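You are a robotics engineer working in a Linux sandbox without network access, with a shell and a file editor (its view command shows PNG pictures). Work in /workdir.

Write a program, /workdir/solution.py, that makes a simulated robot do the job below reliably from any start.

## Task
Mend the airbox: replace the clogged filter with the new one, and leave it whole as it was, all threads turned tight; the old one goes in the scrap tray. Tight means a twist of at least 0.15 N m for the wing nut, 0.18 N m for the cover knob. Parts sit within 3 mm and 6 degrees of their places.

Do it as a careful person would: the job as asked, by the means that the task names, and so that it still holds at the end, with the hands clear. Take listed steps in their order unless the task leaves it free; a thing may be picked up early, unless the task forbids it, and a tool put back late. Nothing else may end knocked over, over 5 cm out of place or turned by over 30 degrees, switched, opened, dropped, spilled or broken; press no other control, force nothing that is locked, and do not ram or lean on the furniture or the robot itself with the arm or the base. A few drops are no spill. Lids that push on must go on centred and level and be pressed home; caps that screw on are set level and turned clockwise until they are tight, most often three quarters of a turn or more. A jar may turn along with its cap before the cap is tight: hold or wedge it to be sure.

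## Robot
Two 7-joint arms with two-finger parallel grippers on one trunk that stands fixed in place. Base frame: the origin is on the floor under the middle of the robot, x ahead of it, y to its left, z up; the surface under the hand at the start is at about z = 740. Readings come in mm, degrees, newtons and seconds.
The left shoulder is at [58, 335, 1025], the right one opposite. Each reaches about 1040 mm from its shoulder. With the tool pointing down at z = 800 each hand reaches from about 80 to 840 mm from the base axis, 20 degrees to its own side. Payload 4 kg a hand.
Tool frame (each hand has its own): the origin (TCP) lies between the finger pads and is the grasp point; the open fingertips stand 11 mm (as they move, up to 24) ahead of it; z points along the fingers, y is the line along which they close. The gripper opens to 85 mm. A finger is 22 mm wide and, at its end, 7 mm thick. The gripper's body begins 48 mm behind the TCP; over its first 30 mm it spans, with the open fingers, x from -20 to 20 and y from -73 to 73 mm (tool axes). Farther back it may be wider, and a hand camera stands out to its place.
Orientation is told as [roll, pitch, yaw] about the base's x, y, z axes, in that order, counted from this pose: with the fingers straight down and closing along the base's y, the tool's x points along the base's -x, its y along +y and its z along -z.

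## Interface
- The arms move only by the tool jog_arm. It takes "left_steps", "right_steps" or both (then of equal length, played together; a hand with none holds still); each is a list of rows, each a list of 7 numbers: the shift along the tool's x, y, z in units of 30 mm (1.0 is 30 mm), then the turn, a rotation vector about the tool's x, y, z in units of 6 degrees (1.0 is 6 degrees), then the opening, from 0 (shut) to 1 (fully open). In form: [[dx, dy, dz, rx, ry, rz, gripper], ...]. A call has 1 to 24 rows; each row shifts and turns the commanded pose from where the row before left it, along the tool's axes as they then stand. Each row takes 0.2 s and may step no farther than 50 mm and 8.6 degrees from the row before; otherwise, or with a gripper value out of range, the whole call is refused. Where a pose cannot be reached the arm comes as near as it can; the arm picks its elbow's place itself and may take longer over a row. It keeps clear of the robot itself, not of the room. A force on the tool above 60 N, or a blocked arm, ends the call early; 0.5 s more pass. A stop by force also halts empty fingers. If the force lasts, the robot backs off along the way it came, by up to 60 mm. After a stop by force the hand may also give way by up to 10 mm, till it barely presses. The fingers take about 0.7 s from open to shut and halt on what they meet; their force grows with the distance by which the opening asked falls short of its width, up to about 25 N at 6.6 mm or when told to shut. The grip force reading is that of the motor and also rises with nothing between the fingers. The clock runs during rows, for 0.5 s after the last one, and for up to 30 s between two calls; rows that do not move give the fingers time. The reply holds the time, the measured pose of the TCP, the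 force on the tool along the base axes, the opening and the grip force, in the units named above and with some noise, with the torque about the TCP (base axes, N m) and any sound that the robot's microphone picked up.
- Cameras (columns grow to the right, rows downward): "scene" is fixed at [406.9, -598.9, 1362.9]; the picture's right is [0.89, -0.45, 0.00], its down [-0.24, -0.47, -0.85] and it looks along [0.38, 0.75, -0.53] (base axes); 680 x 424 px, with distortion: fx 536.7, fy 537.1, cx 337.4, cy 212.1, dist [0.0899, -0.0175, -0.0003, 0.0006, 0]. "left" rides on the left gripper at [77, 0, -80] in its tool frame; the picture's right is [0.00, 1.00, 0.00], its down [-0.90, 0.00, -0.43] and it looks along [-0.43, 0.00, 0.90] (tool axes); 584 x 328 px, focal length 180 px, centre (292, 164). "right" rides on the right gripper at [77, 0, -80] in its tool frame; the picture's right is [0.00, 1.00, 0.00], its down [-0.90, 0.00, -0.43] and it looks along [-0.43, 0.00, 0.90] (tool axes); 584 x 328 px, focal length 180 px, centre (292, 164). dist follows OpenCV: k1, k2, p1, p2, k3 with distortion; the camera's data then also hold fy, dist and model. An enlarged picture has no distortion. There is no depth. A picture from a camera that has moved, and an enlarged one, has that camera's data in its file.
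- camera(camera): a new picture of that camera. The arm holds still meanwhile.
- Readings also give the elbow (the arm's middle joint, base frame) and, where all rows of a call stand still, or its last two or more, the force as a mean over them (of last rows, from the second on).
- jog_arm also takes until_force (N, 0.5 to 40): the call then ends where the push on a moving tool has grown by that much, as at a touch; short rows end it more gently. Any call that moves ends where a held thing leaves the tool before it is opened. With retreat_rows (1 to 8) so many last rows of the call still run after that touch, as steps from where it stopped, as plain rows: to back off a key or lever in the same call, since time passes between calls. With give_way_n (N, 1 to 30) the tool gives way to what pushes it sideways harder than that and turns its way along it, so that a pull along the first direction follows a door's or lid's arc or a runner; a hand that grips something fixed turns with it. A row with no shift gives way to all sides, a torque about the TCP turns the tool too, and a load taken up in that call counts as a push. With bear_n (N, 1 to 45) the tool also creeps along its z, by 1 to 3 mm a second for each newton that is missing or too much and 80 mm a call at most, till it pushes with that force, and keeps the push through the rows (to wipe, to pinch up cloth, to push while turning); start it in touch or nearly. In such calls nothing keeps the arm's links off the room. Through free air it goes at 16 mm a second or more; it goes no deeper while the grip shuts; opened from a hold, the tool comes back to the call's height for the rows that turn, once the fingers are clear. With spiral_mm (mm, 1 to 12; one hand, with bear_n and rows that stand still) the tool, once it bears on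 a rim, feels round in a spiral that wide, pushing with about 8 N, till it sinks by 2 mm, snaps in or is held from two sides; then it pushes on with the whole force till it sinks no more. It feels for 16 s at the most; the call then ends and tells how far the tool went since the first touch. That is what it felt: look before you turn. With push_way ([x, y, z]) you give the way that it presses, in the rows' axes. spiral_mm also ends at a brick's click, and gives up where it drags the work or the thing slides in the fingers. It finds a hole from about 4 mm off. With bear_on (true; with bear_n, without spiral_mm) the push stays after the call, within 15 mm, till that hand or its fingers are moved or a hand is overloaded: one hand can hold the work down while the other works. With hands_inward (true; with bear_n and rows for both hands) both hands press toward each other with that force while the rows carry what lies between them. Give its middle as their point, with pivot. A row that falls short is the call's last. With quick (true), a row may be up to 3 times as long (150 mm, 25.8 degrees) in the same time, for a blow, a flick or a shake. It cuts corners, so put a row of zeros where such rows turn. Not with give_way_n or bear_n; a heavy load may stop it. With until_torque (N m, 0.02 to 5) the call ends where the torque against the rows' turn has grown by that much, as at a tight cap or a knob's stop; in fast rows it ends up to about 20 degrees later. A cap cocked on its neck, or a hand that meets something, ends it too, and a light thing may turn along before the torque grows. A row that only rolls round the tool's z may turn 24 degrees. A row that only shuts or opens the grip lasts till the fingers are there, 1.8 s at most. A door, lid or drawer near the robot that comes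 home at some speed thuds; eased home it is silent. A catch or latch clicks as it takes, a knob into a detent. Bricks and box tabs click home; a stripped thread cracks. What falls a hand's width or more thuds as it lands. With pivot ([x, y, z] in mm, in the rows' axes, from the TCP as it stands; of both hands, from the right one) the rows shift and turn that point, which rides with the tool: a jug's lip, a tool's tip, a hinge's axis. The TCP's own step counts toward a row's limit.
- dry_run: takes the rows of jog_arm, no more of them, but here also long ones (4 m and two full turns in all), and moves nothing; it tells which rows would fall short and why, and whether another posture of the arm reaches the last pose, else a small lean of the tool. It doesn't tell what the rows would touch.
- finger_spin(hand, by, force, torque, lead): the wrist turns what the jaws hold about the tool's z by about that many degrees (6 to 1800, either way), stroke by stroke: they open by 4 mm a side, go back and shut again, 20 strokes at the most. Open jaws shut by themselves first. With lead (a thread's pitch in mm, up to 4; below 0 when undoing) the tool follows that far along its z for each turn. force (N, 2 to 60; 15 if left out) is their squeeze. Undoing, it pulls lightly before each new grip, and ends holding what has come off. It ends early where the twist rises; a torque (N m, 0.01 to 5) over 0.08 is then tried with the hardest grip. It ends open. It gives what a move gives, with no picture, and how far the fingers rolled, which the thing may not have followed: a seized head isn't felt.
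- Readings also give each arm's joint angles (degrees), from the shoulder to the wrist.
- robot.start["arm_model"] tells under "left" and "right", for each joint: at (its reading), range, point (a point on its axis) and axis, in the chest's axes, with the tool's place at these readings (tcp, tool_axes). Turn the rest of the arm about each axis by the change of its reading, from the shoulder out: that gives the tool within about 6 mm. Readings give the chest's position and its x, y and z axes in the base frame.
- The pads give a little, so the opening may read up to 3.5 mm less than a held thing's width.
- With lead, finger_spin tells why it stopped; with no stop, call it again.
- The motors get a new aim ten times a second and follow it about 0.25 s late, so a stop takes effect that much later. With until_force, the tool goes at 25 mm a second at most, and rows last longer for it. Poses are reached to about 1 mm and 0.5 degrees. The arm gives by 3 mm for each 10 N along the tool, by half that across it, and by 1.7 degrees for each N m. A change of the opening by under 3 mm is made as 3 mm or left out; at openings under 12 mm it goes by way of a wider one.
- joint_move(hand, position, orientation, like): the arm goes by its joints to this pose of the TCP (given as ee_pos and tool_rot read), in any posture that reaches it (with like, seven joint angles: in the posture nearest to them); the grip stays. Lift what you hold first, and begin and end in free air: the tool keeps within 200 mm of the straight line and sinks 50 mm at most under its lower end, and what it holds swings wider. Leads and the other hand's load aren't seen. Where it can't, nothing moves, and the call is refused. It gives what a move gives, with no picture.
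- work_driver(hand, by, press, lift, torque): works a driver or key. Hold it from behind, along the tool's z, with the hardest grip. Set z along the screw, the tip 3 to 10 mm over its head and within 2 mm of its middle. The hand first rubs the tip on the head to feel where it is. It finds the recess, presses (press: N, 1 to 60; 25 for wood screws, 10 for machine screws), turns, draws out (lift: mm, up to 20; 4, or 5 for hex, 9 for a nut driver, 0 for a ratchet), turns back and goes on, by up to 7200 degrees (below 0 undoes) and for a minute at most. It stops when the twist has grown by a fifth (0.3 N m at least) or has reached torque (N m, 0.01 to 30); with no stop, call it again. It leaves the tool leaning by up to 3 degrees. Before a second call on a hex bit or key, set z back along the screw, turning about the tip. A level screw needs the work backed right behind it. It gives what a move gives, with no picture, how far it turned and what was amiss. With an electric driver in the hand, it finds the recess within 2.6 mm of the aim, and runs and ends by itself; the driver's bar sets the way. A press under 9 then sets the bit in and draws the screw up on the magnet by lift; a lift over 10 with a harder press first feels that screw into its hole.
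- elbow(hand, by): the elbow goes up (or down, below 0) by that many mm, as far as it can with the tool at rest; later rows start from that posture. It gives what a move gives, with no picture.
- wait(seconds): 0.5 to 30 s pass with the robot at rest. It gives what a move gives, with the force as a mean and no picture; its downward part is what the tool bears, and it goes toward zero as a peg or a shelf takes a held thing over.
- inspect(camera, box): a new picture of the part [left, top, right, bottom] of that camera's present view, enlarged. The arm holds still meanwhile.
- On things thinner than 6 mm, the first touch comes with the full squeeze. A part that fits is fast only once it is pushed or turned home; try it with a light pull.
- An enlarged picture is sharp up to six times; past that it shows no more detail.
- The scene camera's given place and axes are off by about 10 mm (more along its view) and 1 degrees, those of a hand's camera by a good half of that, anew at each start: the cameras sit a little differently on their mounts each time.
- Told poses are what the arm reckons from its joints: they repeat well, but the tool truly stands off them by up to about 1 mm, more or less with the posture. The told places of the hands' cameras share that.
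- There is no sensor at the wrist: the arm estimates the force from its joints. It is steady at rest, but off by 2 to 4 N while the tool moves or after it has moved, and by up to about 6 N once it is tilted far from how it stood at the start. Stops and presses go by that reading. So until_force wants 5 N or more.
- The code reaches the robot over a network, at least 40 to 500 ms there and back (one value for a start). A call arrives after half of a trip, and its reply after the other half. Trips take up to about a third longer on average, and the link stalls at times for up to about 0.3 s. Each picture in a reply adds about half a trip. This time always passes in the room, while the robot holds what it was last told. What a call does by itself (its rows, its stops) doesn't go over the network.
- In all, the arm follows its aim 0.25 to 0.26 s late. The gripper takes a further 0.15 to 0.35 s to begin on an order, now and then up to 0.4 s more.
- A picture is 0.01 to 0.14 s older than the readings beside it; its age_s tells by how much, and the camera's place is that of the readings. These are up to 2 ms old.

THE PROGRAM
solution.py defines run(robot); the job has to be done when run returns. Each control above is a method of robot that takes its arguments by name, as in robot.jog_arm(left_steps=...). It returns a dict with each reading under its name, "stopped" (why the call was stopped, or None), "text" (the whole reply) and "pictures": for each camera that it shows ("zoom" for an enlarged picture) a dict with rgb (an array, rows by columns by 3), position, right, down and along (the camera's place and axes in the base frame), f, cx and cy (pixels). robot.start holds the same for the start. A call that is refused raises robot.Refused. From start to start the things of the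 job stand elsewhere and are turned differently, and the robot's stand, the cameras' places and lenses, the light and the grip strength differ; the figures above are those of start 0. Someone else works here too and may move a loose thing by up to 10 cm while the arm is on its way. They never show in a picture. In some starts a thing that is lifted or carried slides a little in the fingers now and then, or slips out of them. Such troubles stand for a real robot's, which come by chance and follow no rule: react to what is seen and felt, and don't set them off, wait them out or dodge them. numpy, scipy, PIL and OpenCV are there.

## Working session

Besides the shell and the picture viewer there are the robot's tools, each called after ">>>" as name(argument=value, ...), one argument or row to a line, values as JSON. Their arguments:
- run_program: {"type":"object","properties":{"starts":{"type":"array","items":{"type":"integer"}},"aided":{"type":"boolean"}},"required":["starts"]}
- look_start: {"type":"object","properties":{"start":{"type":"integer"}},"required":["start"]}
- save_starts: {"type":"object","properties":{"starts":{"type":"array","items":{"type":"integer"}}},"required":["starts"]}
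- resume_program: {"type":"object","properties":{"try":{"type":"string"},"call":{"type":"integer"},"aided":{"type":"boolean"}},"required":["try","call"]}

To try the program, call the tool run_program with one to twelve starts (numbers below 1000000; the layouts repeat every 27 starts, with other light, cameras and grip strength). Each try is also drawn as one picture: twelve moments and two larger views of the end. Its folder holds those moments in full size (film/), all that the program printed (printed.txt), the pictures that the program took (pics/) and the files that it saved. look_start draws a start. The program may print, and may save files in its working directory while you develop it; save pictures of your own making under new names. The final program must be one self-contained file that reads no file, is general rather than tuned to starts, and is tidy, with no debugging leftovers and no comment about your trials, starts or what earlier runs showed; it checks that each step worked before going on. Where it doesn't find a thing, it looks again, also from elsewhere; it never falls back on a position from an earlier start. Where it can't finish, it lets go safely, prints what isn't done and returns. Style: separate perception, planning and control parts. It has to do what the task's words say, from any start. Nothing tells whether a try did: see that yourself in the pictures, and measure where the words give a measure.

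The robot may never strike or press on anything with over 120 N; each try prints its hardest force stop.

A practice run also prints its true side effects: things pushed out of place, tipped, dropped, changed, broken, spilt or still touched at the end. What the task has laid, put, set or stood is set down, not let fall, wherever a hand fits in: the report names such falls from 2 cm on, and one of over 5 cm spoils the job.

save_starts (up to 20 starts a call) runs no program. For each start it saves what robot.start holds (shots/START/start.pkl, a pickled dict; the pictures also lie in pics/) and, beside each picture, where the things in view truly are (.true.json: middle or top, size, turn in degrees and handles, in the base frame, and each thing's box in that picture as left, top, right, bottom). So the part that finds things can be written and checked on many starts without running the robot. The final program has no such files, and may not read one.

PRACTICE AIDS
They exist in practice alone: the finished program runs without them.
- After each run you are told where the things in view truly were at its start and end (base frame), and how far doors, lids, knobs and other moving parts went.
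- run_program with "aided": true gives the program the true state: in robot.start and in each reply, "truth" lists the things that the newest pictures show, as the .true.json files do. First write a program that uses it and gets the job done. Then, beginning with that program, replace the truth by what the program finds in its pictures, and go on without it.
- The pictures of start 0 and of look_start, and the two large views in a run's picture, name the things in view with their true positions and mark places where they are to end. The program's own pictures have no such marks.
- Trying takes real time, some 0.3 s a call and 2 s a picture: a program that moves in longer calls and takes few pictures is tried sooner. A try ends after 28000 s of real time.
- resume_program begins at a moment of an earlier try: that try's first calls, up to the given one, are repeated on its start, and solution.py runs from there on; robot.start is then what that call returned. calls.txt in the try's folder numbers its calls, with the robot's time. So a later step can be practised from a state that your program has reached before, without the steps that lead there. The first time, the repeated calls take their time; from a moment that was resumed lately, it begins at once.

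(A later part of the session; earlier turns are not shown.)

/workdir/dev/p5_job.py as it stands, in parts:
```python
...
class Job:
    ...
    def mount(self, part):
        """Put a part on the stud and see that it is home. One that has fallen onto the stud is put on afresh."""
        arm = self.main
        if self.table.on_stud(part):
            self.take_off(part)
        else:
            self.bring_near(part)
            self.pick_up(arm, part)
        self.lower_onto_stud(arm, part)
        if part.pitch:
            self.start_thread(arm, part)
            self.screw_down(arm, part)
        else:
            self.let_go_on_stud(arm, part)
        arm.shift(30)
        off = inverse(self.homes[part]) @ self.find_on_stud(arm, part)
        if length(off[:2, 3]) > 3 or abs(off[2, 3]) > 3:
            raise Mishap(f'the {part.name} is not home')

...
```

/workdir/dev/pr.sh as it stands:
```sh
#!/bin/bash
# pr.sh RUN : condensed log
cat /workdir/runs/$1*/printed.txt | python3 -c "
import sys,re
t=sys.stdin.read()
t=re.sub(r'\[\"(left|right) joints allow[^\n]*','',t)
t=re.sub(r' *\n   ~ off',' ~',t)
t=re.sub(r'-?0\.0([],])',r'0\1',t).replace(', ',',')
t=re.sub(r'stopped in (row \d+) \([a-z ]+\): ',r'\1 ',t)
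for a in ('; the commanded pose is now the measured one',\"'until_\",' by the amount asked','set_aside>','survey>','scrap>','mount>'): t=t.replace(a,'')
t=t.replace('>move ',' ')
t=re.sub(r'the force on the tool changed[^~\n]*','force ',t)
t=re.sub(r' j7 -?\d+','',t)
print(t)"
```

```bash
cd /workdir; dev/pr.sh 016_start0 | sed -n '/done: fit the sealing/,$p' | grep -v -E "regrip>(open|shut_on)|travel" | sed -E 's/screw_down>//; s/lower_onto_stud/los/; s/; the commanded pose now lies[^~]*/ /' | cut -c1-200 | awk 'NR<=200' | cut -d' ' -f1,4- | sed -n '1,135p'
```

```text
done: sealing plate
#329 pick_up>open n2 d[0,0,0] r-0 g50  -> [599.8,49.7,912.9] [-0.2,-0.2,149.3] F[0.8,-0.6,-0.2] Mz0.00 w50.1 ~ [0.1,-0.2,0] [-0.2,-0.2,0] 
 LOC #332 pick_up>find_on_table>look wing nut ok shares [0.9,0.9,0.9] col 1.0 pose [464.33,50.2,742.31,0,0,76.28] TRUE [465.0,52.0] 740.0 77.0 0
#334 pick_up>grasp n2 d[0,0,-44.0] r0 g50  -> [463.6,51.4,786.6] [0.3,0,76.5] F[-0.4,0.2,-0.6] Mz-0.11 w50.1 ~ [-0.6,0,0.7] [0.3,0,0.2] 
#335 pick_up>grasp n4 d[0,0,-20] r0 g50 {force': 12} -> [463.7,51.5,766.4] [0.3,0,76.5] F[-0.3,0.6,0.7] Mz0.08 w50.1 ~ [-0.5,0.1,0.5] [0.3,0,0.2] 
#336 pick_up>grasp>shut_on n2 d[0,0,0] r-0 g0  -> [463.7,51.5,766.3] [0.2,0,76.5] F[-0.3,0.7,0.6] Mz0.07 w16.8 ~ [-0.5,0.1,0.4] [0.2,0,0.2] 
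#337 pick_up>shift n4 d[0,0,25.0] r0 g0  -> [464.5,51.4,791.5] [0.2,0,76.5] F[-0.2,0.2,-1.1] Mz0.02 w16.8 ~ [0.3,0,0.6] [0.2,0,0.2] h 25.2
 LOC #338 pick_up>check_hold wing nut ok shares [0.92,0.92,0.92] col 1.0 pose [464.47,51.02,765.11,0.27,-0.05,76.05] inhand [-0.04,0.06,-26.25,0,-0.08,-0.47] TRUE [465.0,51.0] 765.0 77.0 0
 LOC #341 los>check_hold wing nut ok shares [0.93,0.93,0.93] col 1.0 pose [601.07,50.36,888.25,-0.42,-0.38,-120.3] inhand [-0.17,0.08,-26.08,0,-0.2,-0.39] TRUE [601.0,50] 888.0 -120.0 1
#342 los n1 d[0.2,0,-0.2] r-0 g0  -> [600.5,50.1,914.7] [-0.3,-0.1,-120] F[-0.4,-0.4,0.2] Mz-0.05 w16.8 ~ [1.0,0.4,0.7] [-0.3,-0.3,0.2] h 148.7
#343 los>lower>shift n2 d[0,0,-6.0] r0 g0 {force': 7} -> [599.6,50,907.7] [-0.3,-0.1,-120] F[-1.0,-0.7,-0.6] Mz0.04 w16.8 ~ [0.1,0.3,-0.3] [-0.3,-0.3,0.2] h 141.7
#344 los>lower>shift n13 d[0,0,-13.0] r0 g0 {force': 7} -> [599.6,49.7,894.3] [-0.4,-0.1,-120] F[1.2,-0.5,-0.3] Mz0.06 w16.8 ~ [0.1,0,-0.7] [-0.4,-0.3,0.2] h 128.3
#345 los>lower>shift n7 d[0.1,0,-24.0] r0 g0 {force': 7} -> [599.9,50.2,871.2] [-0.4,-0.2,-120] F[-1.0,1.4,-0.8] Mz0.00 w16.8 ~ [0.4,0.5,0.2] [-0.4,-0.4,0.2] h 105.2
#346 los>settle n2 d[0.3,0,-0.1] r0 g0  -> [599.2,49.4,871.0] [-0.4,-0.1,-120] F[-1.0,1.1,-0.7] Mz0.03 w16.8 ~ [-0.2,0,0.1] [-0.4,-0.3,0.2] h 105.0
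#347 los>settle n2 d[-0.3,0.2,0] r0 g0  -> [599.3,49.4,871.0] [-0.3,-0.1,-120] F[-1.1,1.2,-0.7] Mz0.04 w16.8 ~ [-0.4,-0.2,0.1] [-0.3,-0.3,0.2] h 105.0
#348 los>settle n2 d[-0.3,0.1,0] r0 g0  -> [599.8,50.5,870.9] [-0.3,-0.1,-120] F[-1.0,1.3,-0.9] Mz0.02 w16.8 ~ [-0.1,0.7,0] [-0.3,-0.3,0.2] h 104.9
#349 los>settle n2 d[0.4,0.2,0.1] r0 g0  -> [599.7,50.4,870.8] [-0.3,-0.1,-120] F[-1.0,1.2,-0.9] Mz0.02 w16.8 ~ [-0.1,1.1,-0.2] [-0.3,-0.3,0.2] h 104.8
#350 los>lower>shift n13 d[0,0,-13.0] r0 g0 {force': 7} -> [600.1,49.9,864.1] [-0.3,-0.1,-120] F[-0.3,0.5,0.4] Mz-0.02 w16.8 STOP row 12 force ~ [0,0,0] [0,0,0] h 98.1
#351 los>lower>shift n7 d[0,0,-6.1] r0 g0 {force': 7} -> [600.1,49.9,864.1] [-0.3,-0.1,-120] F[-0.2,0.5,0.7] Mz-0.02 w16.8 STOP row 6 force ~ [0,0,0] [0,0,0] h 98.1
#352 start_thread n22 d[1.1,0.7,-2.1] r-176 g0  -> [599.5,50,863.6] [-0.4,0,63.7] F[1.9,-0.4,1.8] Mz0.04 w16.8 ~ [0.3,0.2,1.6] [-0.1,0.1,-0.3] h 97.6
#353 start_thread>lifts_off n3 d[0,0,5.6] r-0 g0  -> [599.5,50,863.6] [-0.2,0,63.7] F[5.3,-2.2,-7.1] Mz0.01 w16.8 ~ [0.3,0.2,-4.0] [0.1,0.1,-0.3] h 97.6
#355 regrip n11 d[-0.2,0.3,-4.3] r179 g50  -> [598.8,50,863.6] [-0.1,0.2,-116.7] F[0.6,0.5,-0.2] Mz-0.05 w49.6 ~ [-0.9,0.1,0.3] [-0.1,0.2,0] 
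#356 regrip>settle n2 d[-0.2,0.5,-0.2] r0 g50  -> [600.2,50.3,863.7] [-0.1,0.2,-116.8] F[0.1,0.1,0.7] Mz-0.06 w49.6 ~ [0,0.5,0.5] [-0.1,0.2,-0.1] 
#358 screw_down n10 d[0,0,0] r-181 g0 {torque': 0.5} -> [599.6,49.5,863.4] [-0.2,0.2,61.8] F[-2.0,-1.7,-0.2] Mz-0.03 w16.8 ~ [-0.6,-0.3,0.2] [-0.2,0.2,-0.5] h 97.5
#360 regrip n11 d[0.2,-0.5,-0.5] r180 g50  -> [599.0,50.1,863.3] [0.2,0,-118.2] F[0.8,1.0,-1.0] Mz-0.04 w49.6 ~ [-0.7,0.2,0.6] [0.2,0,0] 
#362 screw_down n9 d[0,0,0] r-180 g0 {torque': 0.5} -> [599.8,49.7,862.5] [-0.2,0,62.1] F[1.9,-1.9,0.3] Mz0.12 w16.8 ~ [0.1,-0.2,-0.2] [-0.2,0,-0.1] h 96.6
#364 regrip n11 d[0,0,-0.6] r180 g50  -> [598.8,50.6,862.1] [0,0.1,-117.8] F[-1.3,0.1,-1.4] Mz0.10 w49.6 ~ [-0.9,0.7,0] [0,0.1,0.1] 
#365 regrip>settle n2 d[0.1,0.7,0] r-0 g50  -> [599.9,50.2,862.2] [0,0.1,-117.9] F[-1.1,0.3,-1.4] Mz-0.03 w49.6 ~ [-0.3,0.8,0.1] [0,0.1,0] 
#367 screw_down n9 d[0,0,0] r-180 g0 {torque': 0.5} -> [599.6,49.5,861.8] [-0.2,0,62.2] F[-2.3,-1.1,0.3] Mz-0.11 w16.8 ~ [-0.6,0.1,-0.3] [-0.2,0,0] h 95.9
#369 regrip n11 d[-0.1,-0.7,-0.6] r180 g50  -> [598.8,50.3,862.3] [0.1,-0.1,-117.8] F[-0.3,0.2,-0.6] Mz-0.07 w49.6 ~ [-0.9,0.4,0.8] [0.1,-0.1,0] 
#370 regrip>settle n2 d[0,0.6,-0.5] r0 g50  -> [599.1,50.2,861.2] [0.2,-0.1,-117.8] F[-0.6,0.4,-1.0] Mz-0.17 w49.6 ~ [-1.1,0.6,0.2] [0.2,-0.1,0] 
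#372 screw_down n9 d[0,0,0] r-180 g0 {torque': 0.5} -> [599.9,50.4,860.9] [-0.2,-0.4,62.2] F[-0.2,1.0,-0.8] Mz0.05 w16.0 ~ [-0.3,0.8,-0.1] [-0.2,-0.4,0] h 95.0
#374 regrip n11 d[0,-0.6,-0.1] r180 g50  -> [598.7,50.6,861.7] [0,0,-117.9] F[0.2,-0.1,-0.1] Mz-0.01 w50.1 ~ [-1.0,0.7,0.9] [0,0,-0.1] 
#375 regrip>settle n2 d[0.1,0.7,-0.5] r-0 g50  -> [599.7,49.7,861.1] [0,-0.1,-117.9] F[-1.5,0.9,-1.5] Mz-0.03 w50.1 ~ [-0.6,0.3,0.8] [0,-0.1,-0.1] 
#377 screw_down n9 d[0,0,0] r-180 g0 {torque': 0.5} -> [599.9,49.9,860.6] [0,0,61.8] F[-1.1,0.4,-0.4] Mz-0.06 w15.7 ~ [-0.4,0.5,0.3] [0,0,-0.4] h 94.7
#379 regrip n11 d[-0.1,-0.7,-0.1] r180 g50  -> [598.3,50.3,860.6] [0.1,0.2,-118.2] F[1.3,0.4,-2.2] Mz0.06 w50.1 ~ [-1.4,0.4,0.4] [0.1,0.2,0] 
#380 regrip>settle n2 d[-0.2,0.8,-0.2] r-0 g50  -> [599.6,50,860.5] [0.1,0.2,-118.3] F[1.0,0.6,-2.5] Mz0.04 w50.1 ~ [-0.9,0.4,0.5] [0.1,0.2,-0.1] 
#382 screw_down n9 d[0,0,0] r-180 g0 {torque': 0.5} -> [599.9,50.1,860] [0,0,61.9] F[-1.3,-1.9,-0.9] Mz0.01 w15.7 ~ [-0.6,0.5,0] [0,0,-0.3] h 94.1
#384 regrip n11 d[0.2,-0.8,-0.4] r180 g50  -> [599.5,50.2,860.4] [0,0,-118.3] F[-0.5,-0.2,-0.3] Mz-0.03 w50.1 ~ [-0.2,0.3,0.8] [0,0,-0.2] 
#386 screw_down n9 d[0,0,0] r-180 g0 {torque': 0.5} -> [599.9,49.7,859.6] [-0.2,-0.2,61.9] F[1.2,-2.3,0] Mz0.14 w15.7 ~ [0.2,-0.2,0] [-0.2,-0.2,-0.3] h 93.7
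#388 regrip n11 d[0,0,-0.6] r180 g50  -> [599.3,50.5,859.6] [0.1,-0.1,-118.3] F[0.3,-0.2,-2.6] Mz0.03 w50.1 ~ [-0.4,0.6,0.6] [0.1,-0.1,-0.2] 
#390 screw_down n9 d[0,0,0] r-180 g0 {torque': 0.5} -> [599.8,49.9,859.1] [-0.1,0,62.1] F[2.3,-2.4,-0.7] Mz-0.06 w15.7 ~ [0.1,0,0.1] [-0.1,0,-0.1] h 93.2
#392 regrip n11 d[0,0,-0.6] r180 g50  -> [598.5,50.3,859.1] [0.1,0.2,-117.8] F[0,0,-0.2] Mz0.10 w50.1 ~ [-1.2,0.4,0.8] [0.1,0.2,0.1] 
#393 regrip>settle n2 d[-0.1,0.7,-0.5] r-0 g50  -> [599.5,49.9,858.2] [0.1,0.2,-117.9] F[-0.1,0.2,-0.8] Mz0.11 w50.1 ~ [-0.9,0.3,0.3] [0.1,0.2,0] 
#395 screw_down n9 d[0,0,0] r-180 g0 {torque': 0.5} -> [599.7,49.8,857.7] [-0.1,-0.2,62.2] F[-1.8,-1.7,1.1] Mz0.02 w15.7 ~ [-0.7,0.2,-0.2] [-0.1,-0.2,0] h 91.8
#397 regrip n11 d[0.1,-0.7,-0.2] r180 g50  -> [598.9,50.3,858.5] [0.1,0.1,-117.9] F[-0.6,0.5,-1.1] Mz0.03 w50.1 ~ [-0.8,0.4,0.8] [0.1,0.1,-0.1] 
#398 regrip>settle n2 d[0,0.5,-0.5] r-0 g50  -> [598.9,50.2,857.6] [0.1,0.2,-117.9] F[-0.9,0,-1.2] Mz0.05 w50.1 ~ [-1.2,0.6,0.4] [0.1,0.2,-0.1] 
#399 regrip>settle n2 d[0,0.5,0.1] r-0 g50  -> [599.9,49.8,857.4] [0.1,0.2,-117.9] F[-0.9,1.4,-1.7] Mz0.02 w50.1 ~ [-0.7,0.4,0.1] [0.1,0.2,-0.1] 
#401 screw_down n9 d[0,0,0] r-180 g0 {torque': 0.5} -> [599.8,49.7,857.0] [0,-0.1,62.2] F[-3.0,-0.2,-0.2] Mz-0.13 w15.7 ~ [-0.8,0.3,-0.3] [0,-0.1,0] h 91.1
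#403 regrip n11 d[0,-1.0,-0.2] r180 g50  -> [599.2,49.8,857.7] [0.2,-0.1,-117.7] F[0.6,-0.2,-0.5] Mz0.06 w50.1 ~ [-0.5,-0.1,0.6] [0.2,-0.1,0.1] 
#405 tighten n20 d[0,0,0] r-40 g0 {torque': 0.35} -> [599.3,49.8,857.6] [0,0.3,-157.6] F[1.9,-2.0,-0.4] Mz-0.08 w15.7 ~ [-0.4,-0.1,0.5] [0,0.3,0.2] h 91.7
#406 tighten>twist n3 d[0,0,0] r-0 g0  -> [599.3,49.8,857.6] [0.1,0.3,-157.6] F[1.7,-1.9,-0.3] Mz-0.07 w15.7 ~ [-0.4,-0.1,0.5] [0.1,0.3,0.2] h 91.7
#407 tighten n20 d[0,0,0] r-40 g0 {torque': 0.35} -> [599.3,49.9,857.4] [-0.2,0.1,162.2] F[2.7,-1.5,-1.8] Mz-0.12 w15.7 ~ [-0.4,0,0.3] [-0.2,0.1,0] h 91.5
#408 tighten>twist n3 d[0,0,0] r-0 g0  -> [599.3,49.9,857.4] [-0.2,0.1,162.2] F[3.0,-1.4,-1.8] Mz-0.13 w15.7 ~ [-0.4,0,0.3] [-0.2,0.1,0] h 91.5
#409 tighten n20 d[0,0,0] r-40 g0 {torque': 0.35} -> [599.4,50.1,857.3] [-0.2,0.2,123.1] F[0,0.5,-2.0] Mz0.15 w15.7 STOP row 20 the torque grew ~ [0,0,0] [0,0,0] h 91.4
#410 tighten>twist n3 d[0,0,0] r-0 g0  -> [599.4,50.1,857.3] [-0.2,0.2,123.1] F[-0.3,0.7,-1.9] Mz0.15 w15.7 ~ [0,0,0] [0,0,0] h 91.4
#411 tighten n20 d[0,0,0] r-40 g0 {torque': 0.35} -> [599.6,50.2,857.2] [-0.2,0.2,82.9] F[0.4,-0.3,0.8] Mz-0.01 w15.7 ~ [0.2,0.1,-0.1] [0.1,0.2,-0.2] h 91.3
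#412 tighten>twist n3 d[0,0,0] r-0 g0  -> [599.6,50.2,857.2] [-0.2,0.2,82.9] F[0.6,-0.3,0.7] Mz-0.02 w15.7 ~ [0.2,0.1,-0.1] [0.1,0.2,-0.2] h 91.3
#413 tighten n11 d[0,0,0] r-21 g0 {torque': 0.35} -> [599.7,50,857.1] [-0.3,-0.2,62.2] F[-1.4,0.6,0] Mz0.04 w15.7 ~ [0.3,-0.1,-0.2] [0,-0.1,0] h 91.2
#414 tighten>twist n3 d[0,0,0] r-0 g0  -> [599.7,50,857.1] [-0.3,-0.2,62.2] F[-1.4,0.6,0] Mz0.02 w15.7 ~ [0.3,-0.1,-0.2] [0,-0.1,0] h 91.2
#416 regrip n11 d[0.1,0.3,-0.8] r180 g50  -> [600,50.1,856.5] [-0.1,0.1,-118.0] F[0.9,-0.4,-1.3] Mz0.04 w50.1 ~ [0.3,0.2,0] [-0.1,0.1,-0.2] 
#418 tighten n20 d[0,0,0] r-40 g0 {torque': 0.35} -> [600,50,856.5] [-0.1,0.1,-157.8] F[-0.2,0.6,-0.3] Mz0.06 w15.7 ~ [0.3,0.1,0] [-0.1,0.1,0] h 90.6
#419 tighten>twist n3 d[0,0,0] r-0 g0  -> [600,50,856.5] [-0.1,0.1,-157.8] F[-0.1,0.7,-0.3] Mz0.05 w15.7 ~ [0.3,0.1,0] [-0.1,0.1,0] h 90.6
#420 tighten n20 d[0,0,0] r-40 g0 {torque': 0.35} -> [599.7,49.8,856.5] [-0.1,0.1,174.7] F[0.6,1.4,-1.2] Mz0.08 w16.0 STOP row 15 the torque grew ~ [0,0,0] [0,0,0] h 90.6
#421 tighten>twist n3 d[0,0,0] r-0 g0  -> [599.7,49.9,856.5] [0,0.1,174.9] F[0.5,1.4,-1.1] Mz0.10 w16.0 ~ [0,0.1,0] [0.1,0,0.2] h 90.6
#422 tighten n20 d[0,0,0] r-40 g0 {torque': 0.35} -> [599.7,49.9,856.4] [0,0.1,169.7] F[0.1,0.2,-0.6] Mz0.28 w16.0 STOP row 4 the torque grew ~ [0,0,0] [0,0,0] h 90.5
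#423 tighten>twist n3 d[0,0,0] r-0 g0  -> [599.7,49.9,856.5] [0,0.1,169.8] F[-0.4,0.3,0.1] Mz0.27 w16.0 ~ [0,0,0.1] [0,0,0.1] h 90.6
#424 tighten n20 d[0,0,0] r-40 g0 {torque': 0.35} -> [599.7,49.9,856.4] [0,0.1,166.9] F[1.1,-0.2,0.2] Mz0.19 w16.0 STOP row 3 the torque grew ~ [0,0,0] [0,0,0] h 90.5
#425 tighten>twist n3 d[0,0,0] r-0 g0  -> [599.7,49.9,856.5] [0,0.1,167.0] F[1.5,-0.2,0.2] Mz0.27 w16.0 ~ [0,0,0.1] [0,0,0.1] h 90.6
#426 tighten n20 d[0,0,0] r-40 g0 {torque': 0.35} -> [599.6,49.9,856.4] [0,0.1,157.4] F[0,-1.3,-0.2] Mz0.23 w16.0 STOP row 7 the torque grew ~ [0,0,0] [0,0,0] h 90.5
#427 tighten>twist n3 d[0,0,0] r-0 g0  -> [599.6,49.9,856.4] [0,0.2,157.5] F[-0.2,-1.4,0.8] Mz0.27 w16.0 ~ [0,0,0] [0,0.1,0.1] h 90.5
#428 tighten n20 d[0,0,0] r-40 g0 {torque': 0.35} -> [599.6,49.9,856.4] [0,0.2,156.8] F[-0.3,-0.3,-1.0] Mz0.32 w16.0 STOP row 3 the torque grew ~ [0,0,0] [0,0,0] h 90.5
#429 tighten>twist n3 d[0,0,0] r-0 g0  -> [599.6,49.9,856.4] [0,0.2,156.9] F[-1.2,-0.3,-0.9] Mz0.37 w16.0 ~ [0,0,0] [0,0,0.1] h 90.5
#430 tighten>open n2 d[0,0,0] r-0 g50  -> [599.6,49.8,856.5] [0,0.2,156.4] F[-0.1,0,-1.0] Mz0.04 w50.4 ~ [0,-0.1,0.1] [0,0,-0.4] 
#431 tighten>twist n3 d[0,0,0] r-0 g50  -> [599.6,49.9,856.4] [0,0.2,156.4] F[-0.1,0.1,-1.0] Mz0.04 w50.4 ~ [0,0,0] [0,0,-0.4] 
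#432 shift n2 d[-0.1,0,30] r-0 g50  -> [599.9,50,886.2] [-0.1,0.2,156.4] F[0.5,0.4,-1.9] Mz-0.05 w50.4 ~ [0.3,0.1,-0.2] [-0.1,0,-0.4] 
 LOC #434 find_on_stud>look wing nut ok shares [0.91,0.91,0.91] col 1.0 pose [600.43,50.14,831.47,0,0,-174.64] TRUE [600,50] 830.0 -174.0 0
done: wing nut
#435 pick_up>open n2 d[0,0,0] r-0 g56  -> [600,49.7,912.5] [0,0.1,-143.4] F[0.2,1.2,-2.7] Mz-0.07 w56.3 ~ [0.3,-0.2,-0.4] [0,0.1,-0.3] 
 LOC #438 pick_up>find_on_table>look cover ok shares [0.97,0.96,0.96] col 1.0 pose [448.73,170.76,740.04,0,0,-23.21] TRUE [449.0,171.0] 740.0 -23.0 0
#440 pick_up>grasp n1 d[0,0,-27.0] r0 g56  -> [449.1,171.9,865.3] [-0.2,-0.1,156.6] F[0.7,0.3,0.2] Mz0.04 w56.3 ~ [0.8,0.9,-0.6] [-0.2,-0.1,-0.2] 
#441 pick_up>grasp n4 d[0,0,-18.0] r-0 g56 {force': 12} -> [448.9,171.5,846.8] [-0.1,-0.1,156.6] F[0.6,0,0.5] Mz-0.07 w56.3 ~ [0.6,0.5,-1.1] [-0.1,-0.1,-0.2] 
#442 pick_up>grasp>settle n2 d[0.2,0.4,0.7] r-0 g56  -> [449.0,171.4,848.4] [-0.1,0,156.6] F[1.1,-0.2,-0.8] Mz-0.02 w56.3 ~ [1.0,0.8,-0.2] [-0.1,0,-0.2] 
#443 pick_up>grasp>settle n2 d[0.3,0.4,-0.3] r-0 g56  -> [448.5,170.5,848.3] [-0.1,-0.1,156.6] F[1.0,0.3,-1.3] Mz-0.11 w56.3 ~ [0.9,0.1,0] [-0.1,-0.1,-0.2] 
#444 pick_up>grasp>shut_on n2 d[0,0,0] r-0 g0  -> [448.6,170.6,848.4] [-0.1,-0.1,156.6] F[1.3,0.3,-1.5] Mz-0.09 w38.1 ~ [1.0,0.2,0.1] [-0.1,-0.1,-0.2] 
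#445 pick_up>shift n4 d[0,0,25.0] r-0 g0  -> [448.1,171.0,872.7] [-0.1,-0.1,156.6] F[0.2,-0.6,-4.4] Mz-0.10 w38.1 ~ [0.5,0.6,-0.6] [-0.1,-0.1,-0.2] h 24.3
 LOC #446 pick_up>check_hold cover ok shares [0.96,0.96,0.95] col 0.94 pose [448.11,170.73,764.71,0.1,0.17,-23.41] inhand [0.15,0.04,-108.45,0.02,0.05,179.96] TRUE [448.0,171.0] 765.0 -23.0 0
 LOC #449 los>check_hold cover ok shares [0.96,0.96,0.96] col 1.0 pose [600.64,49.99,886.76,0.05,0.07,-90.45] inhand [0.05,0.04,-108.44,0.02,0,179.97] TRUE [601.0,50] 887.0 -90.0 0
#450 los n1 d[0,0,0] r-0 g0  -> [600.2,49.8,995.2] [-0.1,-0.1,89.0] F[-0.7,-1.0,-1.9] Mz-0.10 w38.1 ~ [0.5,0,-1.2] [-0.1,-0.1,-0.5] h 146.8
#451 los>lower>shift n23 d[0,0,-90] r-0 g0 {force': 7} -> [599.9,49.4,905.3] [-0.1,-0.1,89.0] F[1.4,0.5,-1.5] Mz0.14 w38.1 ~ [0.2,-0.4,-1.1] [-0.1,-0.1,-0.5] h 56.9
#452 los>settle n2 d[0.1,0.2,0.6] r-0 g0  -> [599.8,49.7,906.1] [-0.1,-0.1,89.0] F[0.9,0.2,-1.5] Mz0.09 w38.1 ~ [0.3,-0.3,-0.9] [-0.1,-0.1,-0.5] h 57.7
#453 los>lower>shift n14 d[0,0,-13.6] r-0 g0 {force': 7} -> [599.8,49.6,892.6] [-0.1,-0.1,89.0] F[-0.2,-0.1,-0.8] Mz0.08 w38.1 ~ [0.3,-0.4,-0.8] [-0.1,-0.1,-0.5] h 44.2
#454 los>lower>shift n2 d[0,0,-7.0] r-0 g0 {force': 7} -> [600,49.8,884.8] [-0.1,-0.1,89.0] F[-0.5,1.0,-1.8] Mz0.01 w38.1 ~ [0.5,-0.2,-1.6] [-0.1,-0.1,-0.5] h 36.4
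#455 los>settle n2 d[-0.1,0.3,0.9] r-0 g0  -> [600.1,49.9,885.7] [-0.1,-0.1,89.0] F[-0.8,0.9,-1.7] Mz0.01 w38.1 ~ [0.9,0,-1.6] [-0.1,-0.1,-0.5] h 37.3
#456 los>settle n2 d[-0.2,0.3,0.4] r-0 g0  -> [598.4,49.5,886.8] [-0.1,-0.1,89.0] F[-0.3,0.6,-1.4] Mz0.00 w38.1 ~ [-0.5,-0.2,-0.9] [-0.1,-0.1,-0.5] h 38.4
#457 los>settle n2 d[0.1,-0.7,-0.3] r-0 g0  -> [599.9,49.9,885.9] [-0.1,-0.1,89.0] F[-0.6,1.5,-1.8] Mz0.04 w38.1 ~ [0.3,0.1,-1.6] [-0.1,-0.1,-0.5] h 37.5
#458 los>settle n2 d[-0.2,0.2,0.3] r-0 g0  -> [599.5,48.9,886.8] [-0.1,-0.1,89.0] F[0.4,1.4,-2.3] Mz0.06 w38.1 ~ [0.2,-0.7,-0.9] [-0.1,-0.1,-0.5] h 38.4
#459 los>lower>shift n15 d[0,0,-14.4] r-0 g0 {force': 7} -> [600,49.3,878.4] [-0.1,-0.1,89.0] F[0.4,-0.4,0.5] Mz-0.01 w38.1 STOP row 13 force ~ [0,0,0] [0,0,0] h 30.0
#460 los>lower>shift n6 d[0,0,-5.0] r-0 g0 {force': 7} -> [600,49.4,878.3] [-0.1,-0.1,89.0] F[0,-0.7,1.1] Mz-0.03 w38.1 STOP row 6 force ~ [0,0,0] [0,0,0] h 29.9
#461 let_go_on_stud>open n2 d[0,0,0] r-0 g56  -> [600,49.4,878.4] [-0.1,-0.1,89.0] F[0.1,-0.5,0.5] Mz-0.02 w56.8 ~ [0,0,0.1] [0,0,0] 
#462 shift n2 d[0.1,-0.1,30] r-0 g56  -> [599.5,49.3,907.9] [-0.1,-0.1,89.1] F[1.0,0.2,-1.5] Mz0.01 w56.8 ~ [-0.5,-0.1,-0.4] [0,0,0.1] 
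 LOC #464 find_on_stud>look cover ok shares [0.95,0.95,0.95] col 1.0 pose [600.52,49.19,769.95,0,0,-91.02] TRUE [600,49.0] 770.0 -90.0 0
done: cover
#465 pick_up>open n2 d[0,0,0] r-0 g52  -> [599.2,49.4,912.8] [-0.1,-0.1,89.0] F[-0.4,0.3,-1.6] Mz0.02 w51.5 ~ [-0.5,-0.5,-0.1] [-0.1,-0.1,0] 
 LOC #468 pick_up>find_on_table>look cover knob ok shares [0.84,0.84,0.83] col 1.0 pose [572.01,199.55,739.79,0,0,164.46] TRUE [572.0,200] 740.0 165.0 0
#470 pick_up>grasp n2 d[0,0,-42.0] r-0 g52  -> [571.0,200.5,787.6] [0.2,-0.1,164.6] F[-0.7,-0.1,-0.5] Mz-0.09 w51.5 ~ [-0.7,0.8,-0.3] [0.2,-0.1,0.2] 
#471 pick_up>grasp n5 d[0,0,-22.0] r0 g52 {force': 12} -> [570.6,199.9,765.8] [0.2,-0.1,164.6] F[1.8,-0.5,-0.8] Mz-0.04 w51.5 ~ [-1.1,0.2,-0.1] [0.2,-0.1,0.2] 
#472 pick_up>grasp>settle n2 d[-0.7,-0.1,0.1] r-0 g52  -> [570.7,199.7,765.9] [0.2,-0.1,164.6] F[1.7,-0.6,-0.8] Mz-0.04 w51.5 ~ [-1.7,0.1,-0.1] [0.2,-0.1,0.2] 
#473 pick_up>grasp>settle n2 d[-0.6,-0.2,0] r0 g52  -> [571.6,199.4,766.0] [0.2,-0.1,164.6] F[0.9,-1.0,-1.0] Mz-0.07 w51.5 ~ [-1.4,-0.2,0] [0.2,-0.1,0.2] 
#474 pick_up>grasp>shut_on n2 d[0,0,0] r-0 g0  -> [571.6,199.4,766.0] [0.2,-0.1,164.6] F[0.8,-1.2,-1.0] Mz-0.07 w32.5 ~ [-1.4,-0.2,0] [0.2,-0.1,0.2] 
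#475 pick_up>shift n4 d[0,0,25.0] r0 g0  -> [572.0,199.9,791.0] [0.2,-0.1,164.6] F[-0.3,0.3,-3.1] Mz0.06 w32.5 ~ [-1.0,0.3,0] [0.2,-0.1,0.2] h 25.0
 LOC #476 pick_up>check_hold cover knob ok shares [0.67,0.54,0.44] col 1.0 pose [571.83,199.51,764.24,0.22,-0.11,164.53] inhand [0.2,0,-26.33,0,0.01,-0.1] TRUE [572.0,200] 765.0 165.0 0
 LOC #479 los>check_hold cover knob ok shares [0.71,0.69,0.63] col 1.0 pose [599.85,49.77,886.57,-0.16,0.14,-90.36] inhand [0.27,0.06,-26.46,0,0.01,-0.2] TRUE [600,51.0] 887.0 -90.0 0
#480 los n1 d[-0.1,-0.1,0.1] r0 g0  -> [599.4,50.4,912.8] [-0.1,0.1,-90.2] F[-0.6,1.3,-2.1] Mz-0.04 w32.5 ~ [-0.2,0.2,-1.6] [-0.1,0.1,0.2] h 146.4
#481 los>lower>shift n2 d[0,0,-6.0] r-0 g0 {force': 7} -> [598.4,50.7,906.7] [-0.1,0.1,-90.2] F[0.6,0.7,0] Mz0.12 w32.5 ~ [-1.2,0.5,-1.7] [-0.1,0.1,0.2] h 140.3
#482 los>settle n2 d[0.3,0.8,1.0] r-0 g0  -> [599.9,50.4,908.1] [-0.1,0.1,-90.2] F[0.6,0.6,-0.2] Mz0.09 w32.5 ~ [-0.5,0.6,-1.3] [-0.1,0.1,0.2] h 141.7
#483 los>settle n2 d[0.2,-0.1,0.2] r-0 g0  -> [599.8,50.4,908.2] [-0.1,0.1,-90.2] F[0.5,0.5,-0.3] Mz0.10 w32.5 ~ [-0.4,0.8,-1.4] [-0.1,0.1,0.2] h 141.8
#484 los>settle n2 d[0.2,-0.1,0.1] r-0 g0  -> [599.8,50.3,908.2] [-0.1,0.1,-90.2] F[0.6,0.5,-0.3] Mz0.10 w32.5 ~ [-0.4,0.8,-1.5] [-0.1,0.1,0.2] h 141.8
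#485 los>lower>shift n15 d[0,0,-14.3] r-0 g0 {force': 7} -> [599.7,49.6,899.8] [-0.1,0.1,-90.3] F[-0.3,0.4,1.3] Mz0.10 w32.5 STOP row 14 force ~ [0,0,0] [0,0,0] h 133.4
#486 los>lower>shift n5 d[0,0,-4.4] r-0 g0 {force': 7} -> [599.7,49.6,899.8] [-0.1,0.1,-90.3] F[-1.7,0.9,7.4] Mz0.10 w32.5 ~ [0,0,4.4] [0,0,0] h 133.4
#487 start_thread n24 d[0,-1.0,2.4] r-192 g0  -> [599.8,50.1,899.3] [0,0.1,77.7] F[-0.2,0.5,0.4] Mz0.06 w32.5  
#488 start_thread n5 d[0,-0.2,-0.1] r-40 g0  -> [599.9,50.1,899.3] [0,0.1,37.7] F[-1.5,0.5,1.4] Mz-0.04 w32.5 ~ [0,0,1.6] [0.1,0,0] h 132.9
#489 start_thread>lifts_off n3 d[0,0,5.6] r0 g0  -> [599.9,50.1,899.3] [0,0.1,37.9] F[0.3,-0.7,-10.5] Mz-0.04 w32.5 ~ [0,0,-4.0] [0.1,0,0.2] h 132.9
#491 regrip n15 d[0.2,-0.2,-4.0] r240 g52  -> [599.4,50,899.4] [0,-0.3,-82.2] F[-0.6,0.3,-0.2] Mz0.13 w52.1 ~ [-0.3,0.1,0.1] [0,-0.3,0.1] 
#493 screw_down n13 d[0,0,0] r-245 g0 {torque': 0.5} -> [599.9,50,899.1] [0.1,0,32.3] F[-1.7,-1.5,0.4] Mz0.09 w33.3 ~ [0.2,0.1,-0.2] [0.1,0,0.1] h 133.2
#495 regrip n15 d[0,0,-0.7] r240 g52  -> [599.2,49.7,898.9] [0,-0.2,-87.3] F[-1.0,0.1,-1.8] Mz-0.08 w52.4 ~ [-0.5,-0.2,0.3] [0,-0.2,0.4] 
#497 screw_down n13 d[0,0,0] r-240 g0 {torque': 0.5} -> [600.1,50.3,898.4] [0.1,-0.1,32.4] F[1.8,3.8,-1.0] Mz0.13 w33.3 ~ [0.4,0.4,-0.2] [0.1,-0.1,0.2] h 132.5
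#499 regrip n15 d[0,0,-0.7] r240 g52  -> [599.4,49.4,898.0] [-0.3,0,-87.5] F[-0.2,1.8,-1.1] Mz0.08 w52.4 ~ [-0.3,-0.5,0.1] [-0.3,0,0.1] 
#501 screw_down n13 d[0,0,0] r-240 g0 {torque': 0.5} -> [599.7,49.8,897.7] [-0.1,-0.1,32.2] F[-0.4,1.4,-0.5] Mz-0.07 w32.5 ~ [0,-0.1,-0.2] [-0.1,-0.1,0] h 131.8
#503 regrip n14 d[0,0,-0.7] r240 g52  -> [599.4,49.1,897.2] [0.1,-0.1,-87.6] F[0.2,0.1,-0.8] Mz0.01 w52.1 ~ [-0.3,-0.8,-0.1] [0.1,-0.1,0.2] 
#504 regrip>settle n2 d[-0.5,0.2,0] r-0 g52  -> [599.7,50.2,897.3] [0.1,-0.1,-87.6] F[-0.8,-0.7,-0.7] Mz0.00 w52.1 ~ [-0.1,-0.2,0] [0.1,-0.1,0.2] 
#506 screw_down n12 d[0,0,0] r-240 g0 {torque': 0.5} -> [599.7,49.7,896.9] [-0.1,0.1,32.5] F[-1.5,-0.6,-1.0] Mz-0.08 w33.3 ~ [-0.1,-0.7,-0.4] [-0.1,0.1,0.2] h 131.0
#508 regrip n15 d[0.5,-0.2,-0.7] r240 g52  -> [599.8,49.6,896.4] [0,0,-87.2] F[0.6,1.2,-0.2] Mz-0.07 w52.4 ~ [0.1,-0.3,-0.2] [0,0,0.3] 
#510 screw_down n13 d[0,0,0] r-240 g0 {torque': 0.5} -> [600.1,49.9,896.0] [0,-0.1,32.3] F[-0.1,0.9,-1.2] Mz0.12 w33.3 ~ [0.4,0,-0.6] [0,-0.1,0.1] h 130.1
#512 regrip n15 d[0,0,-0.7] r240 g52  -> [599.4,49.5,896.1] [0,0,-87.3] F[0.9,0.5,-2.1] Mz0.01 w52.1 ~ [-0.3,-0.4,0.2] [0,0,0.4] 
```

```bash
cd /workdir; dev/pr.sh 016_start0 | sed -n '/^#53[0-9] /,$p' | grep -v -E "regrip>(open|shut_on)|travel" | sed -E 's/screw_down>//; s/; the commanded pose now lies[^~]*/ /; s/ g0 \{torque.: 0.35\}//; s/d\[0,0,0\]//; s/the torque grew//' | cut -d' ' -f1,4- | cut -c1-150 | sed -n '1,75p'
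```

```text
#531 regrip n15 d[0,0,-0.7] r240 g52  -> [599.7,49.3,894.6] [0.1,-0.1,-87.4] F[-1.0,0.6,-2.1] Mz0.07 w52.4 ~ [0,-0.6,0] [0.1,-0.1,0.1] 
#533 tighten n20  r-40 -> [599.4,49.4,894.8] [0.2,-0.2,-127.2] F[-0.6,0.4,-1.1] Mz0.00 w33.3 ~ [-0.3,-0.5,0.2] [0.2,-0.2,0.3] h 128.9
#534 tighten>twist n3  r-0 g0  -> [599.4,49.4,894.8] [0.2,-0.2,-127.2] F[-0.6,0.6,-1.1] Mz0.00 w33.3 ~ [-0.3,-0.5,0.2] [0.2,-0.2,0.3] h 128.9
#535 tighten n20  r-40 -> [599.3,49.7,894.7] [0.2,-0.2,-167.1] F[-0.5,0.1,-1.2] Mz0.06 w33.3 ~ [-0.4,-0.2,0.1] [0.2,-0.2,0.4] h 128.8
#536 tighten>twist n3  r-0 g0  -> [599.3,49.7,894.7] [0.2,-0.2,-167.1] F[-0.6,0.4,-1.2] Mz0.05 w33.3 ~ [-0.4,-0.2,0.1] [0.2,-0.2,0.4] h 128.8
#537 tighten n20  r-40 -> [599.5,49.9,894.3] [0.3,-0.2,152.7] F[-1.2,-1.2,-1.0] Mz0.13 w33.3 ~ [-0.2,0,-0.3] [0.3,-0.2,0.2] h 128.4
#538 tighten>twist n3  r-0 g0  -> [599.5,49.9,894.3] [0.3,-0.2,152.7] F[-0.9,-1.1,-1.1] Mz0.12 w33.3 ~ [-0.2,0,-0.3] [0.3,-0.2,0.2] h 128.4
#539 tighten n20  r-40 -> [599.7,50.1,894.2] [0.2,-0.1,112.7] F[1.0,1.4,-1.1] Mz0.12 w33.3 ~ [0,0.2,-0.4] [0.2,-0.1,0.2] h 128.3
#540 tighten>twist n3  r-0 g0  -> [599.7,50.1,894.2] [0.2,-0.1,112.7] F[1.0,1.3,-1.1] Mz0.13 w33.3 ~ [0,0.2,-0.4] [0.2,-0.1,0.2] h 128.3
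#541 tighten n20  r-40 -> [600,50.1,894.0] [0.3,0,72.9] F[0.9,1.1,0] Mz0.02 w33.3 ~ [0.3,0.2,-0.6] [0.3,0,0.4] h 128.1
#542 tighten>twist n3  r-0 g0  -> [600,50.1,894.0] [0.3,0,72.9] F[1.1,1.0,-0.2] Mz-0.01 w33.3 ~ [0.3,0.2,-0.6] [0.3,0,0.4] h 128.1
#543 tighten n20  r-40 -> [599.9,49.9,894.1] [0.2,-0.1,33.0] F[1.9,3.4,-1.5] Mz0.33 w33.3 ~ [0.2,0,-0.5] [0.2,-0.1,0.5] h 128.2
#544 tighten>twist n3  r-0 g0  -> [599.9,49.9,894.1] [0.3,-0.1,32.9] F[2.8,3.6,-1.5] Mz0.17 w33.3 ~ [0.2,0,-0.5] [0.3,-0.1,0.4] h 128.2
#546 regrip n15 d[0,0,-0.7] r240 g52  -> [599.8,49.7,893.6] [0.2,0,-86.9] F[-1.3,0.3,-1.4] Mz-0.08 w52.4 ~ [0.1,-0.2,-0.3] [0.2,0,0.2] 
#548 tighten n20  r-40 -> [599.6,49.6,893.7] [0,0.1,-91.2] F[-1.1,0,-0.2] Mz0.17 w32.5 STOP row 3  ~ [0,0,0] [0,0,0] h 127.8
#549 tighten>twist n3  r-0 g0  -> [599.6,49.6,893.7] [0,0,-91.1] F[-1.1,-0.1,-0.3] Mz0.22 w32.5 ~ [0,0,0] [0,-0.1,0.1] h 127.8
#550 tighten n20  r-40 -> [599.6,49.6,893.6] [0,0,-97.6] F[0.9,-0.8,0.3] Mz-0.08 w32.8 STOP row 4  ~ [0,0,0] [0,0,0] h 127.7
#551 tighten>twist n3  r-0 g0  -> [599.6,49.6,893.6] [0,0,-97.5] F[0.6,-0.3,-0.1] Mz-0.18 w32.5 ~ [0,0,0] [0,0,0.1] h 127.7
#552 tighten n20  r-40 -> [599.5,49.6,893.6] [0,0,-105.1] F[-0.4,-1.4,-1.5] Mz0.08 w32.8 STOP row 5  ~ [0,0,0] [0,0,0] h 127.7
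#553 tighten>twist n3  r-0 g0  -> [599.5,49.6,893.6] [0,0,-104.9] F[-0.3,-0.4,-2.8] Mz-0.09 w32.5 ~ [0,0,0] [0,0,0.2] h 127.7
#554 tighten n20  r-40 -> [599.8,49.8,893.6] [0,0,-105.8] F[-1.2,-0.9,-2.5] Mz-0.29 w32.5 STOP row 2  ~ [0,0,0] [0,0,0] h 127.7
#555 tighten>twist n3  r-0 g0  -> [599.8,49.7,893.6] [0.1,0,-105.3] F[-1.7,-1.7,-1.2] Mz-0.03 w32.5 ~ [0,-0.1,0] [0.1,0,0.5] h 127.7
#556 tighten n20  r-40 -> [599.9,49.9,893.6] [0.1,0,-106.1] F[0,-1.1,-1.5] Mz-0.28 w32.5 STOP row 3  ~ [0,0,0] [0,0,0] h 127.7
#557 tighten>twist n3  r-0 g0  -> [599.9,49.9,893.6] [0.1,0,-105.8] F[-1.7,-0.5,-1.7] Mz0.03 w32.5 ~ [0,0,0] [0,0,0.3] h 127.7
#558 tighten n20  r-40 -> [599.8,49.8,893.6] [0.1,0,-106.6] F[-0.1,0.8,-1.6] Mz-0.38 w32.5 STOP row 2  ~ [0,0,0] [0,0,0] h 127.7
#559 tighten>twist n3  r-0 g0  -> [599.8,49.8,893.6] [0.1,0,-106.2] F[0.4,-0.7,-1.7] Mz-0.34 w32.5 ~ [0,0,0] [0,0,0.4] h 127.7
#560 tighten n20  r-40 -> [599.9,50,893.6] [0.1,0,-107.0] F[-0.4,-1.1,-0.5] Mz-0.07 w32.5 STOP row 2  ~ [0,0,0] [0,0,0] h 127.7
#561 tighten>twist n3  r-0 g0  -> [599.9,49.9,893.5] [0.1,0,-106.7] F[-0.6,-1.0,-0.6] Mz0.04 w32.5 ~ [0,-0.1,-0.1] [0,0,0.3] h 127.6
#562 tighten n20  r-40 -> [599.9,50,893.5] [0.1,0,-107.8] F[-0.8,1.6,-1.1] Mz-0.25 w32.5 STOP row 3  ~ [0,0,0] [0,0,0] h 127.6
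#563 tighten>twist n3  r-0 g0  -> [599.9,50,893.5] [0.1,0,-107.4] F[-1.0,1.1,-1.1] Mz-0.11 w32.5 ~ [0,0,0] [0,0,0.4] h 127.6
#564 tighten n20  r-40 -> [599.9,50.1,893.5] [0.1,0,-108.2] F[-1.5,1.0,-1.1] Mz0.01 w32.8 STOP row 3  ~ [0,0,0] [0,0,0] h 127.6
#565 tighten>twist n3  r-0 g0  -> [599.9,50.1,893.4] [0.1,0,-107.9] F[-0.4,-0.2,-0.4] Mz0.11 w32.5 ~ [0,0,-0.1] [0,0,0.3] h 127.5
#566 tighten n20  r-40 -> [600,50.2,893.4] [0.1,0,-108.8] F[-0.2,-0.1,-1.2] Mz-0.19 w32.8 STOP row 3  ~ [0,0,0] [0,0,0] h 127.5
#567 tighten>twist n3  r-0 g0  -> [599.9,50.1,893.4] [0.1,0,-108.5] F[-0.1,0,-1.3] Mz-0.26 w32.5 ~ [-0.1,-0.1,0] [0,0,0.3] h 127.5
#568 tighten n20  r-40 -> [599.9,50.1,893.4] [0,0,-109.7] F[0.3,-0.6,-1.6] Mz-0.52 w32.5 STOP row 3  ~ [0,0,0] [0,0,0] h 127.5
#569 tighten>twist n3  r-0 g0  -> [599.9,50.1,893.4] [0.1,0,-109.3] F[0.7,-1.1,-1.6] Mz-0.45 w32.8 ~ [0,0,0] [0.1,0,0.4] h 127.5
#570 tighten n20  r-40 -> [600,50.3,893.4] [0.1,0,-110] F[-1.6,-0.3,-1.4] Mz-0.30 w32.8 STOP row 2  ~ [0,0,0] [0,0,0] h 127.5
#571 tighten>twist n3  r-0 g0  -> [600,50.3,893.4] [0.1,0,-109.7] F[-2.3,-1.1,-1.0] Mz0.12 w32.5 ~ [0,0,0] [0,0,0.3] h 127.5
#572 tighten n20  r-40 -> [600,50.3,893.4] [0.1,0,-110.4] F[-2.7,-0.2,0.4] Mz-0.05 w32.5 STOP row 2  ~ [0,0,0] [0,0,0] h 127.5
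#573 tighten>twist n3  r-0 g0  -> [600,50.3,893.3] [0.1,0,-110] F[-0.9,-0.6,-0.2] Mz-0.24 w32.5 ~ [0,0,-0.1] [0,0,0.4] h 127.4
#574 tighten n20  r-40 -> [599.9,50.3,893.1] [0.1,0,-110.6] F[-0.6,-1.3,0.4] Mz0.09 w32.8 STOP row 2  ~ [0,0,0] [0,0,0] h 127.2
#575 tighten>twist n3  r-0 g0  -> [599.9,50.2,893.1] [0.1,0,-110.3] F[-1.0,-1.2,0] Mz0.21 w32.5 ~ [0,-0.1,0] [0,0,0.3] h 127.2
#576 tighten n20  r-40 -> [599.9,50.3,893.1] [0.1,0,-110.7] F[-1.3,0.5,-1.0] Mz-0.04 w32.8 STOP row 2  ~ [0,0,0] [0,0,0] h 127.2
#577 tighten>twist n3  r-0 g0  -> [599.9,50.3,893.1] [0.1,0,-110.4] F[-0.5,-1.0,0.2] Mz0.11 w32.8 ~ [0,0,0] [0,0,0.3] h 127.2
#578 tighten n20  r-40 -> [599.9,50.4,893.1] [0,0,-110.9] F[0,0.6,-0.2] Mz-0.29 w32.8 STOP row 2  ~ [0,0,0] [0,0,0] h 127.2
#579 tighten>twist n3  r-0 g0  -> [599.9,50.4,893.0] [0,0,-110.6] F[-1.3,0.3,-0.3] Mz0.14 w32.8 ~ [0,0,-0.1] [0,0,0.3] h 127.1
#580 tighten n20  r-40 -> [599.9,50.4,893.0] [0,0,-111.1] F[0.1,-0.4,-0.1] Mz-0.31 w32.8 STOP row 2  ~ [0,0,0] [0,0,0] h 127.1
#581 tighten>twist n3  r-0 g0  -> [599.9,50.4,893.0] [0.1,0,-110.9] F[-0.8,0.3,-0.2] Mz-0.08 w32.8 ~ [0,0,0] [0.1,0,0.2] h 127.1
#582 tighten n20  r-40 -> [600,50.5,893.0] [0,0,-111.4] F[-0.8,1.5,-0.7] Mz-0.08 w32.8 STOP row 2  ~ [0,0,0] [0,0,0] h 127.1
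#583 tighten>twist n3  r-0 g0  -> [600,50.5,893.0] [0.1,0,-111.1] F[0.1,1.0,-0.8] Mz-0.25 w32.8 ~ [0,0,0] [0.1,0,0.3] h 127.1
#584 tighten n20  r-40 -> [600,50.5,893.0] [0.1,0,-111.9] F[0.5,1.0,0.4] Mz0.01 w32.8 STOP row 3  ~ [0,0,0] [0,0,0] h 127.1
#585 tighten>twist n3  r-0 g0  -> [600,50.4,893.0] [0.1,0,-111.5] F[-0.4,0.7,-0.3] Mz0.19 w32.5 ~ [0,-0.1,0] [0,0,0.4] h 127.1
#586 tighten n20  r-40 -> [600,50.5,892.9] [0.1,0,-112.0] F[-0.5,0.4,0] Mz-0.04 w32.8 STOP row 2  ~ [0,0,0] [0,0,0] h 127.0
#587 tighten>twist n3  r-0 g0  -> [600,50.5,892.9] [0.1,0,-111.6] F[0.8,0.1,-0.7] Mz-0.17 w32.5 ~ [0,0,0] [0,0,0.4] h 127.0
#588 tighten n20  r-40 -> [600,50.6,892.9] [0.1,0,-112.7] F[0.8,2.0,-1.1] Mz-0.25 w32.8 STOP row 3  ~ [0,0,0] [0,0,0] h 127.0
#589 tighten>twist n3  r-0 g0  -> [600,50.6,892.9] [0.1,0,-112.3] F[0.7,1.2,-0.3] Mz-0.06 w32.8 ~ [0,0,0] [0,0,0.4] h 127.0
#590 tighten n20  r-40 -> [600.1,50.7,892.9] [0.1,0,-112.7] F[1.0,1.1,-0.6] Mz-0.28 w32.8 STOP row 2  ~ [0,0,0] [0,0,0] h 127.0
#591 tighten>twist n3  r-0 g0  -> [600.1,50.7,892.9] [0.1,0,-112.4] F[0.6,1.1,-0.5] Mz-0.09 w32.8 ~ [0,0,0] [0,0,0.3] h 127.0
#592 tighten n20  r-40 -> [600.1,50.8,892.9] [0.1,0,-112.9] F[0.3,0,-0.5] Mz-0.27 w32.8 STOP row 2  ~ [0,0,0] [0,0,0] h 127.0
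#593 tighten>twist n3  r-0 g0  -> [600.1,50.8,892.9] [0.1,0,-112.5] F[0.2,-1.7,0.8] Mz0.04 w32.5 ~ [0,0,0] [0,0,0.4] h 127.0
#594 tighten n20  r-40 -> [600.2,50.8,893.0] [0.1,0,-113.0] F[-1.1,-0.3,-0.2] Mz-0.32 w32.8 STOP row 2  ~ [0,0,0] [0,0,0] h 127.1
#595 tighten>twist n3  r-0 g0  -> [600.2,50.8,892.9] [0.1,0.1,-112.6] F[-0.2,-0.5,-0.2] Mz-0.35 w32.5 ~ [0,0,-0.1] [0,0.1,0.4] h 127.0
#596 tighten n20  r-40 -> [600.3,50.9,892.9] [0.1,0.1,-113.1] F[-0.3,1.8,-1.1] Mz-0.23 w32.8 STOP row 2  ~ [0,0,0] [0,0,0] h 127.0
#597 tighten>twist n3  r-0 g0  -> [600.3,50.8,892.9] [0.1,0.1,-112.8] F[1.1,0.8,-1.0] Mz-0.30 w32.5 ~ [0,-0.1,0] [0,0,0.3] h 127.0
#598 tighten n20  r-40 -> [600.3,51.0,892.9] [0.1,0,-113.2] F[0,1.4,-1.2] Mz-0.23 w32.8 STOP row 2  ~ [0,0,0] [0,0,0] h 127.0
#599 tighten>twist n3  r-0 g0  -> [600.3,50.9,892.9] [0.1,0.1,-112.9] F[0.5,0,-1.1] Mz-0.12 w32.5 ~ [0,-0.1,0] [0,0.1,0.3] h 127.0
#600 tighten n20  r-40 -> [600.4,51.1,892.9] [0.1,0.1,-113.6] F[1.0,-0.9,-0.4] Mz-0.11 w32.8 STOP row 3  ~ [0,0,0] [0,0,0] h 127.0
#601 tighten>twist n3  r-0 g0  -> [600.4,51.0,892.9] [0.1,0.1,-113.3] F[0.7,0,-0.7] Mz-0.05 w32.8 ~ [0,-0.1,0] [0,0,0.3] h 127.0
#602 tighten n20  r-40 -> [600.4,51.1,892.8] [0.1,0.1,-113.7] F[-0.1,-1.1,0.1] Mz-0.17 w32.8 STOP row 2  ~ [0,0,0] [0,0,0] h 126.9
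#603 tighten>twist n3  r-0 g0  -> [600.4,51.1,892.8] [0.1,0.1,-113.3] F[-1.3,-1.1,0.1] Mz0.16 w32.8 ~ [0,0,0] [0,0,0.4] h 126.9
#604 tighten n20  r-40 -> [600.5,51.2,892.8] [0.1,0.1,-114.1] F[-1.1,0.6,-0.8] Mz-0.19 w32.8 STOP row 3  ~ [0,0,0] [0,0,0] h 126.9
#605 tighten>twist n3  r-0 g0  -> [600.5,51.2,892.8] [0.1,0.1,-113.8] F[-1.1,0.5,-0.8] Mz-0.16 w32.8 ~ [0,0,0] [0,0,0.3] h 126.9
#606 tighten n20  r-40 -> [600.5,51.3,892.8] [0.1,0.1,-114.2] F[-1.6,0.1,0.1] Mz0.02 w32.8 STOP row 2  ~ [0,0,0] [0,0,0] h 126.9
#607 tighten>twist n3  r-0 g0  -> [600.5,51.3,892.8] [0.1,0.1,-113.9] F[-0.3,0.5,-0.6] Mz-0.22 w32.8 ~ [0,0,0] [0,0,0.3] h 126.9
#608 tighten n20  r-40 -> [600.5,51.7,892.9] [0.1,0.1,-114.3] F[-0.4,1.0,-0.9] Mz-0.07 w32.8 STOP row 2  ~ [0,0,0] [0,0,0] h 127.0
```

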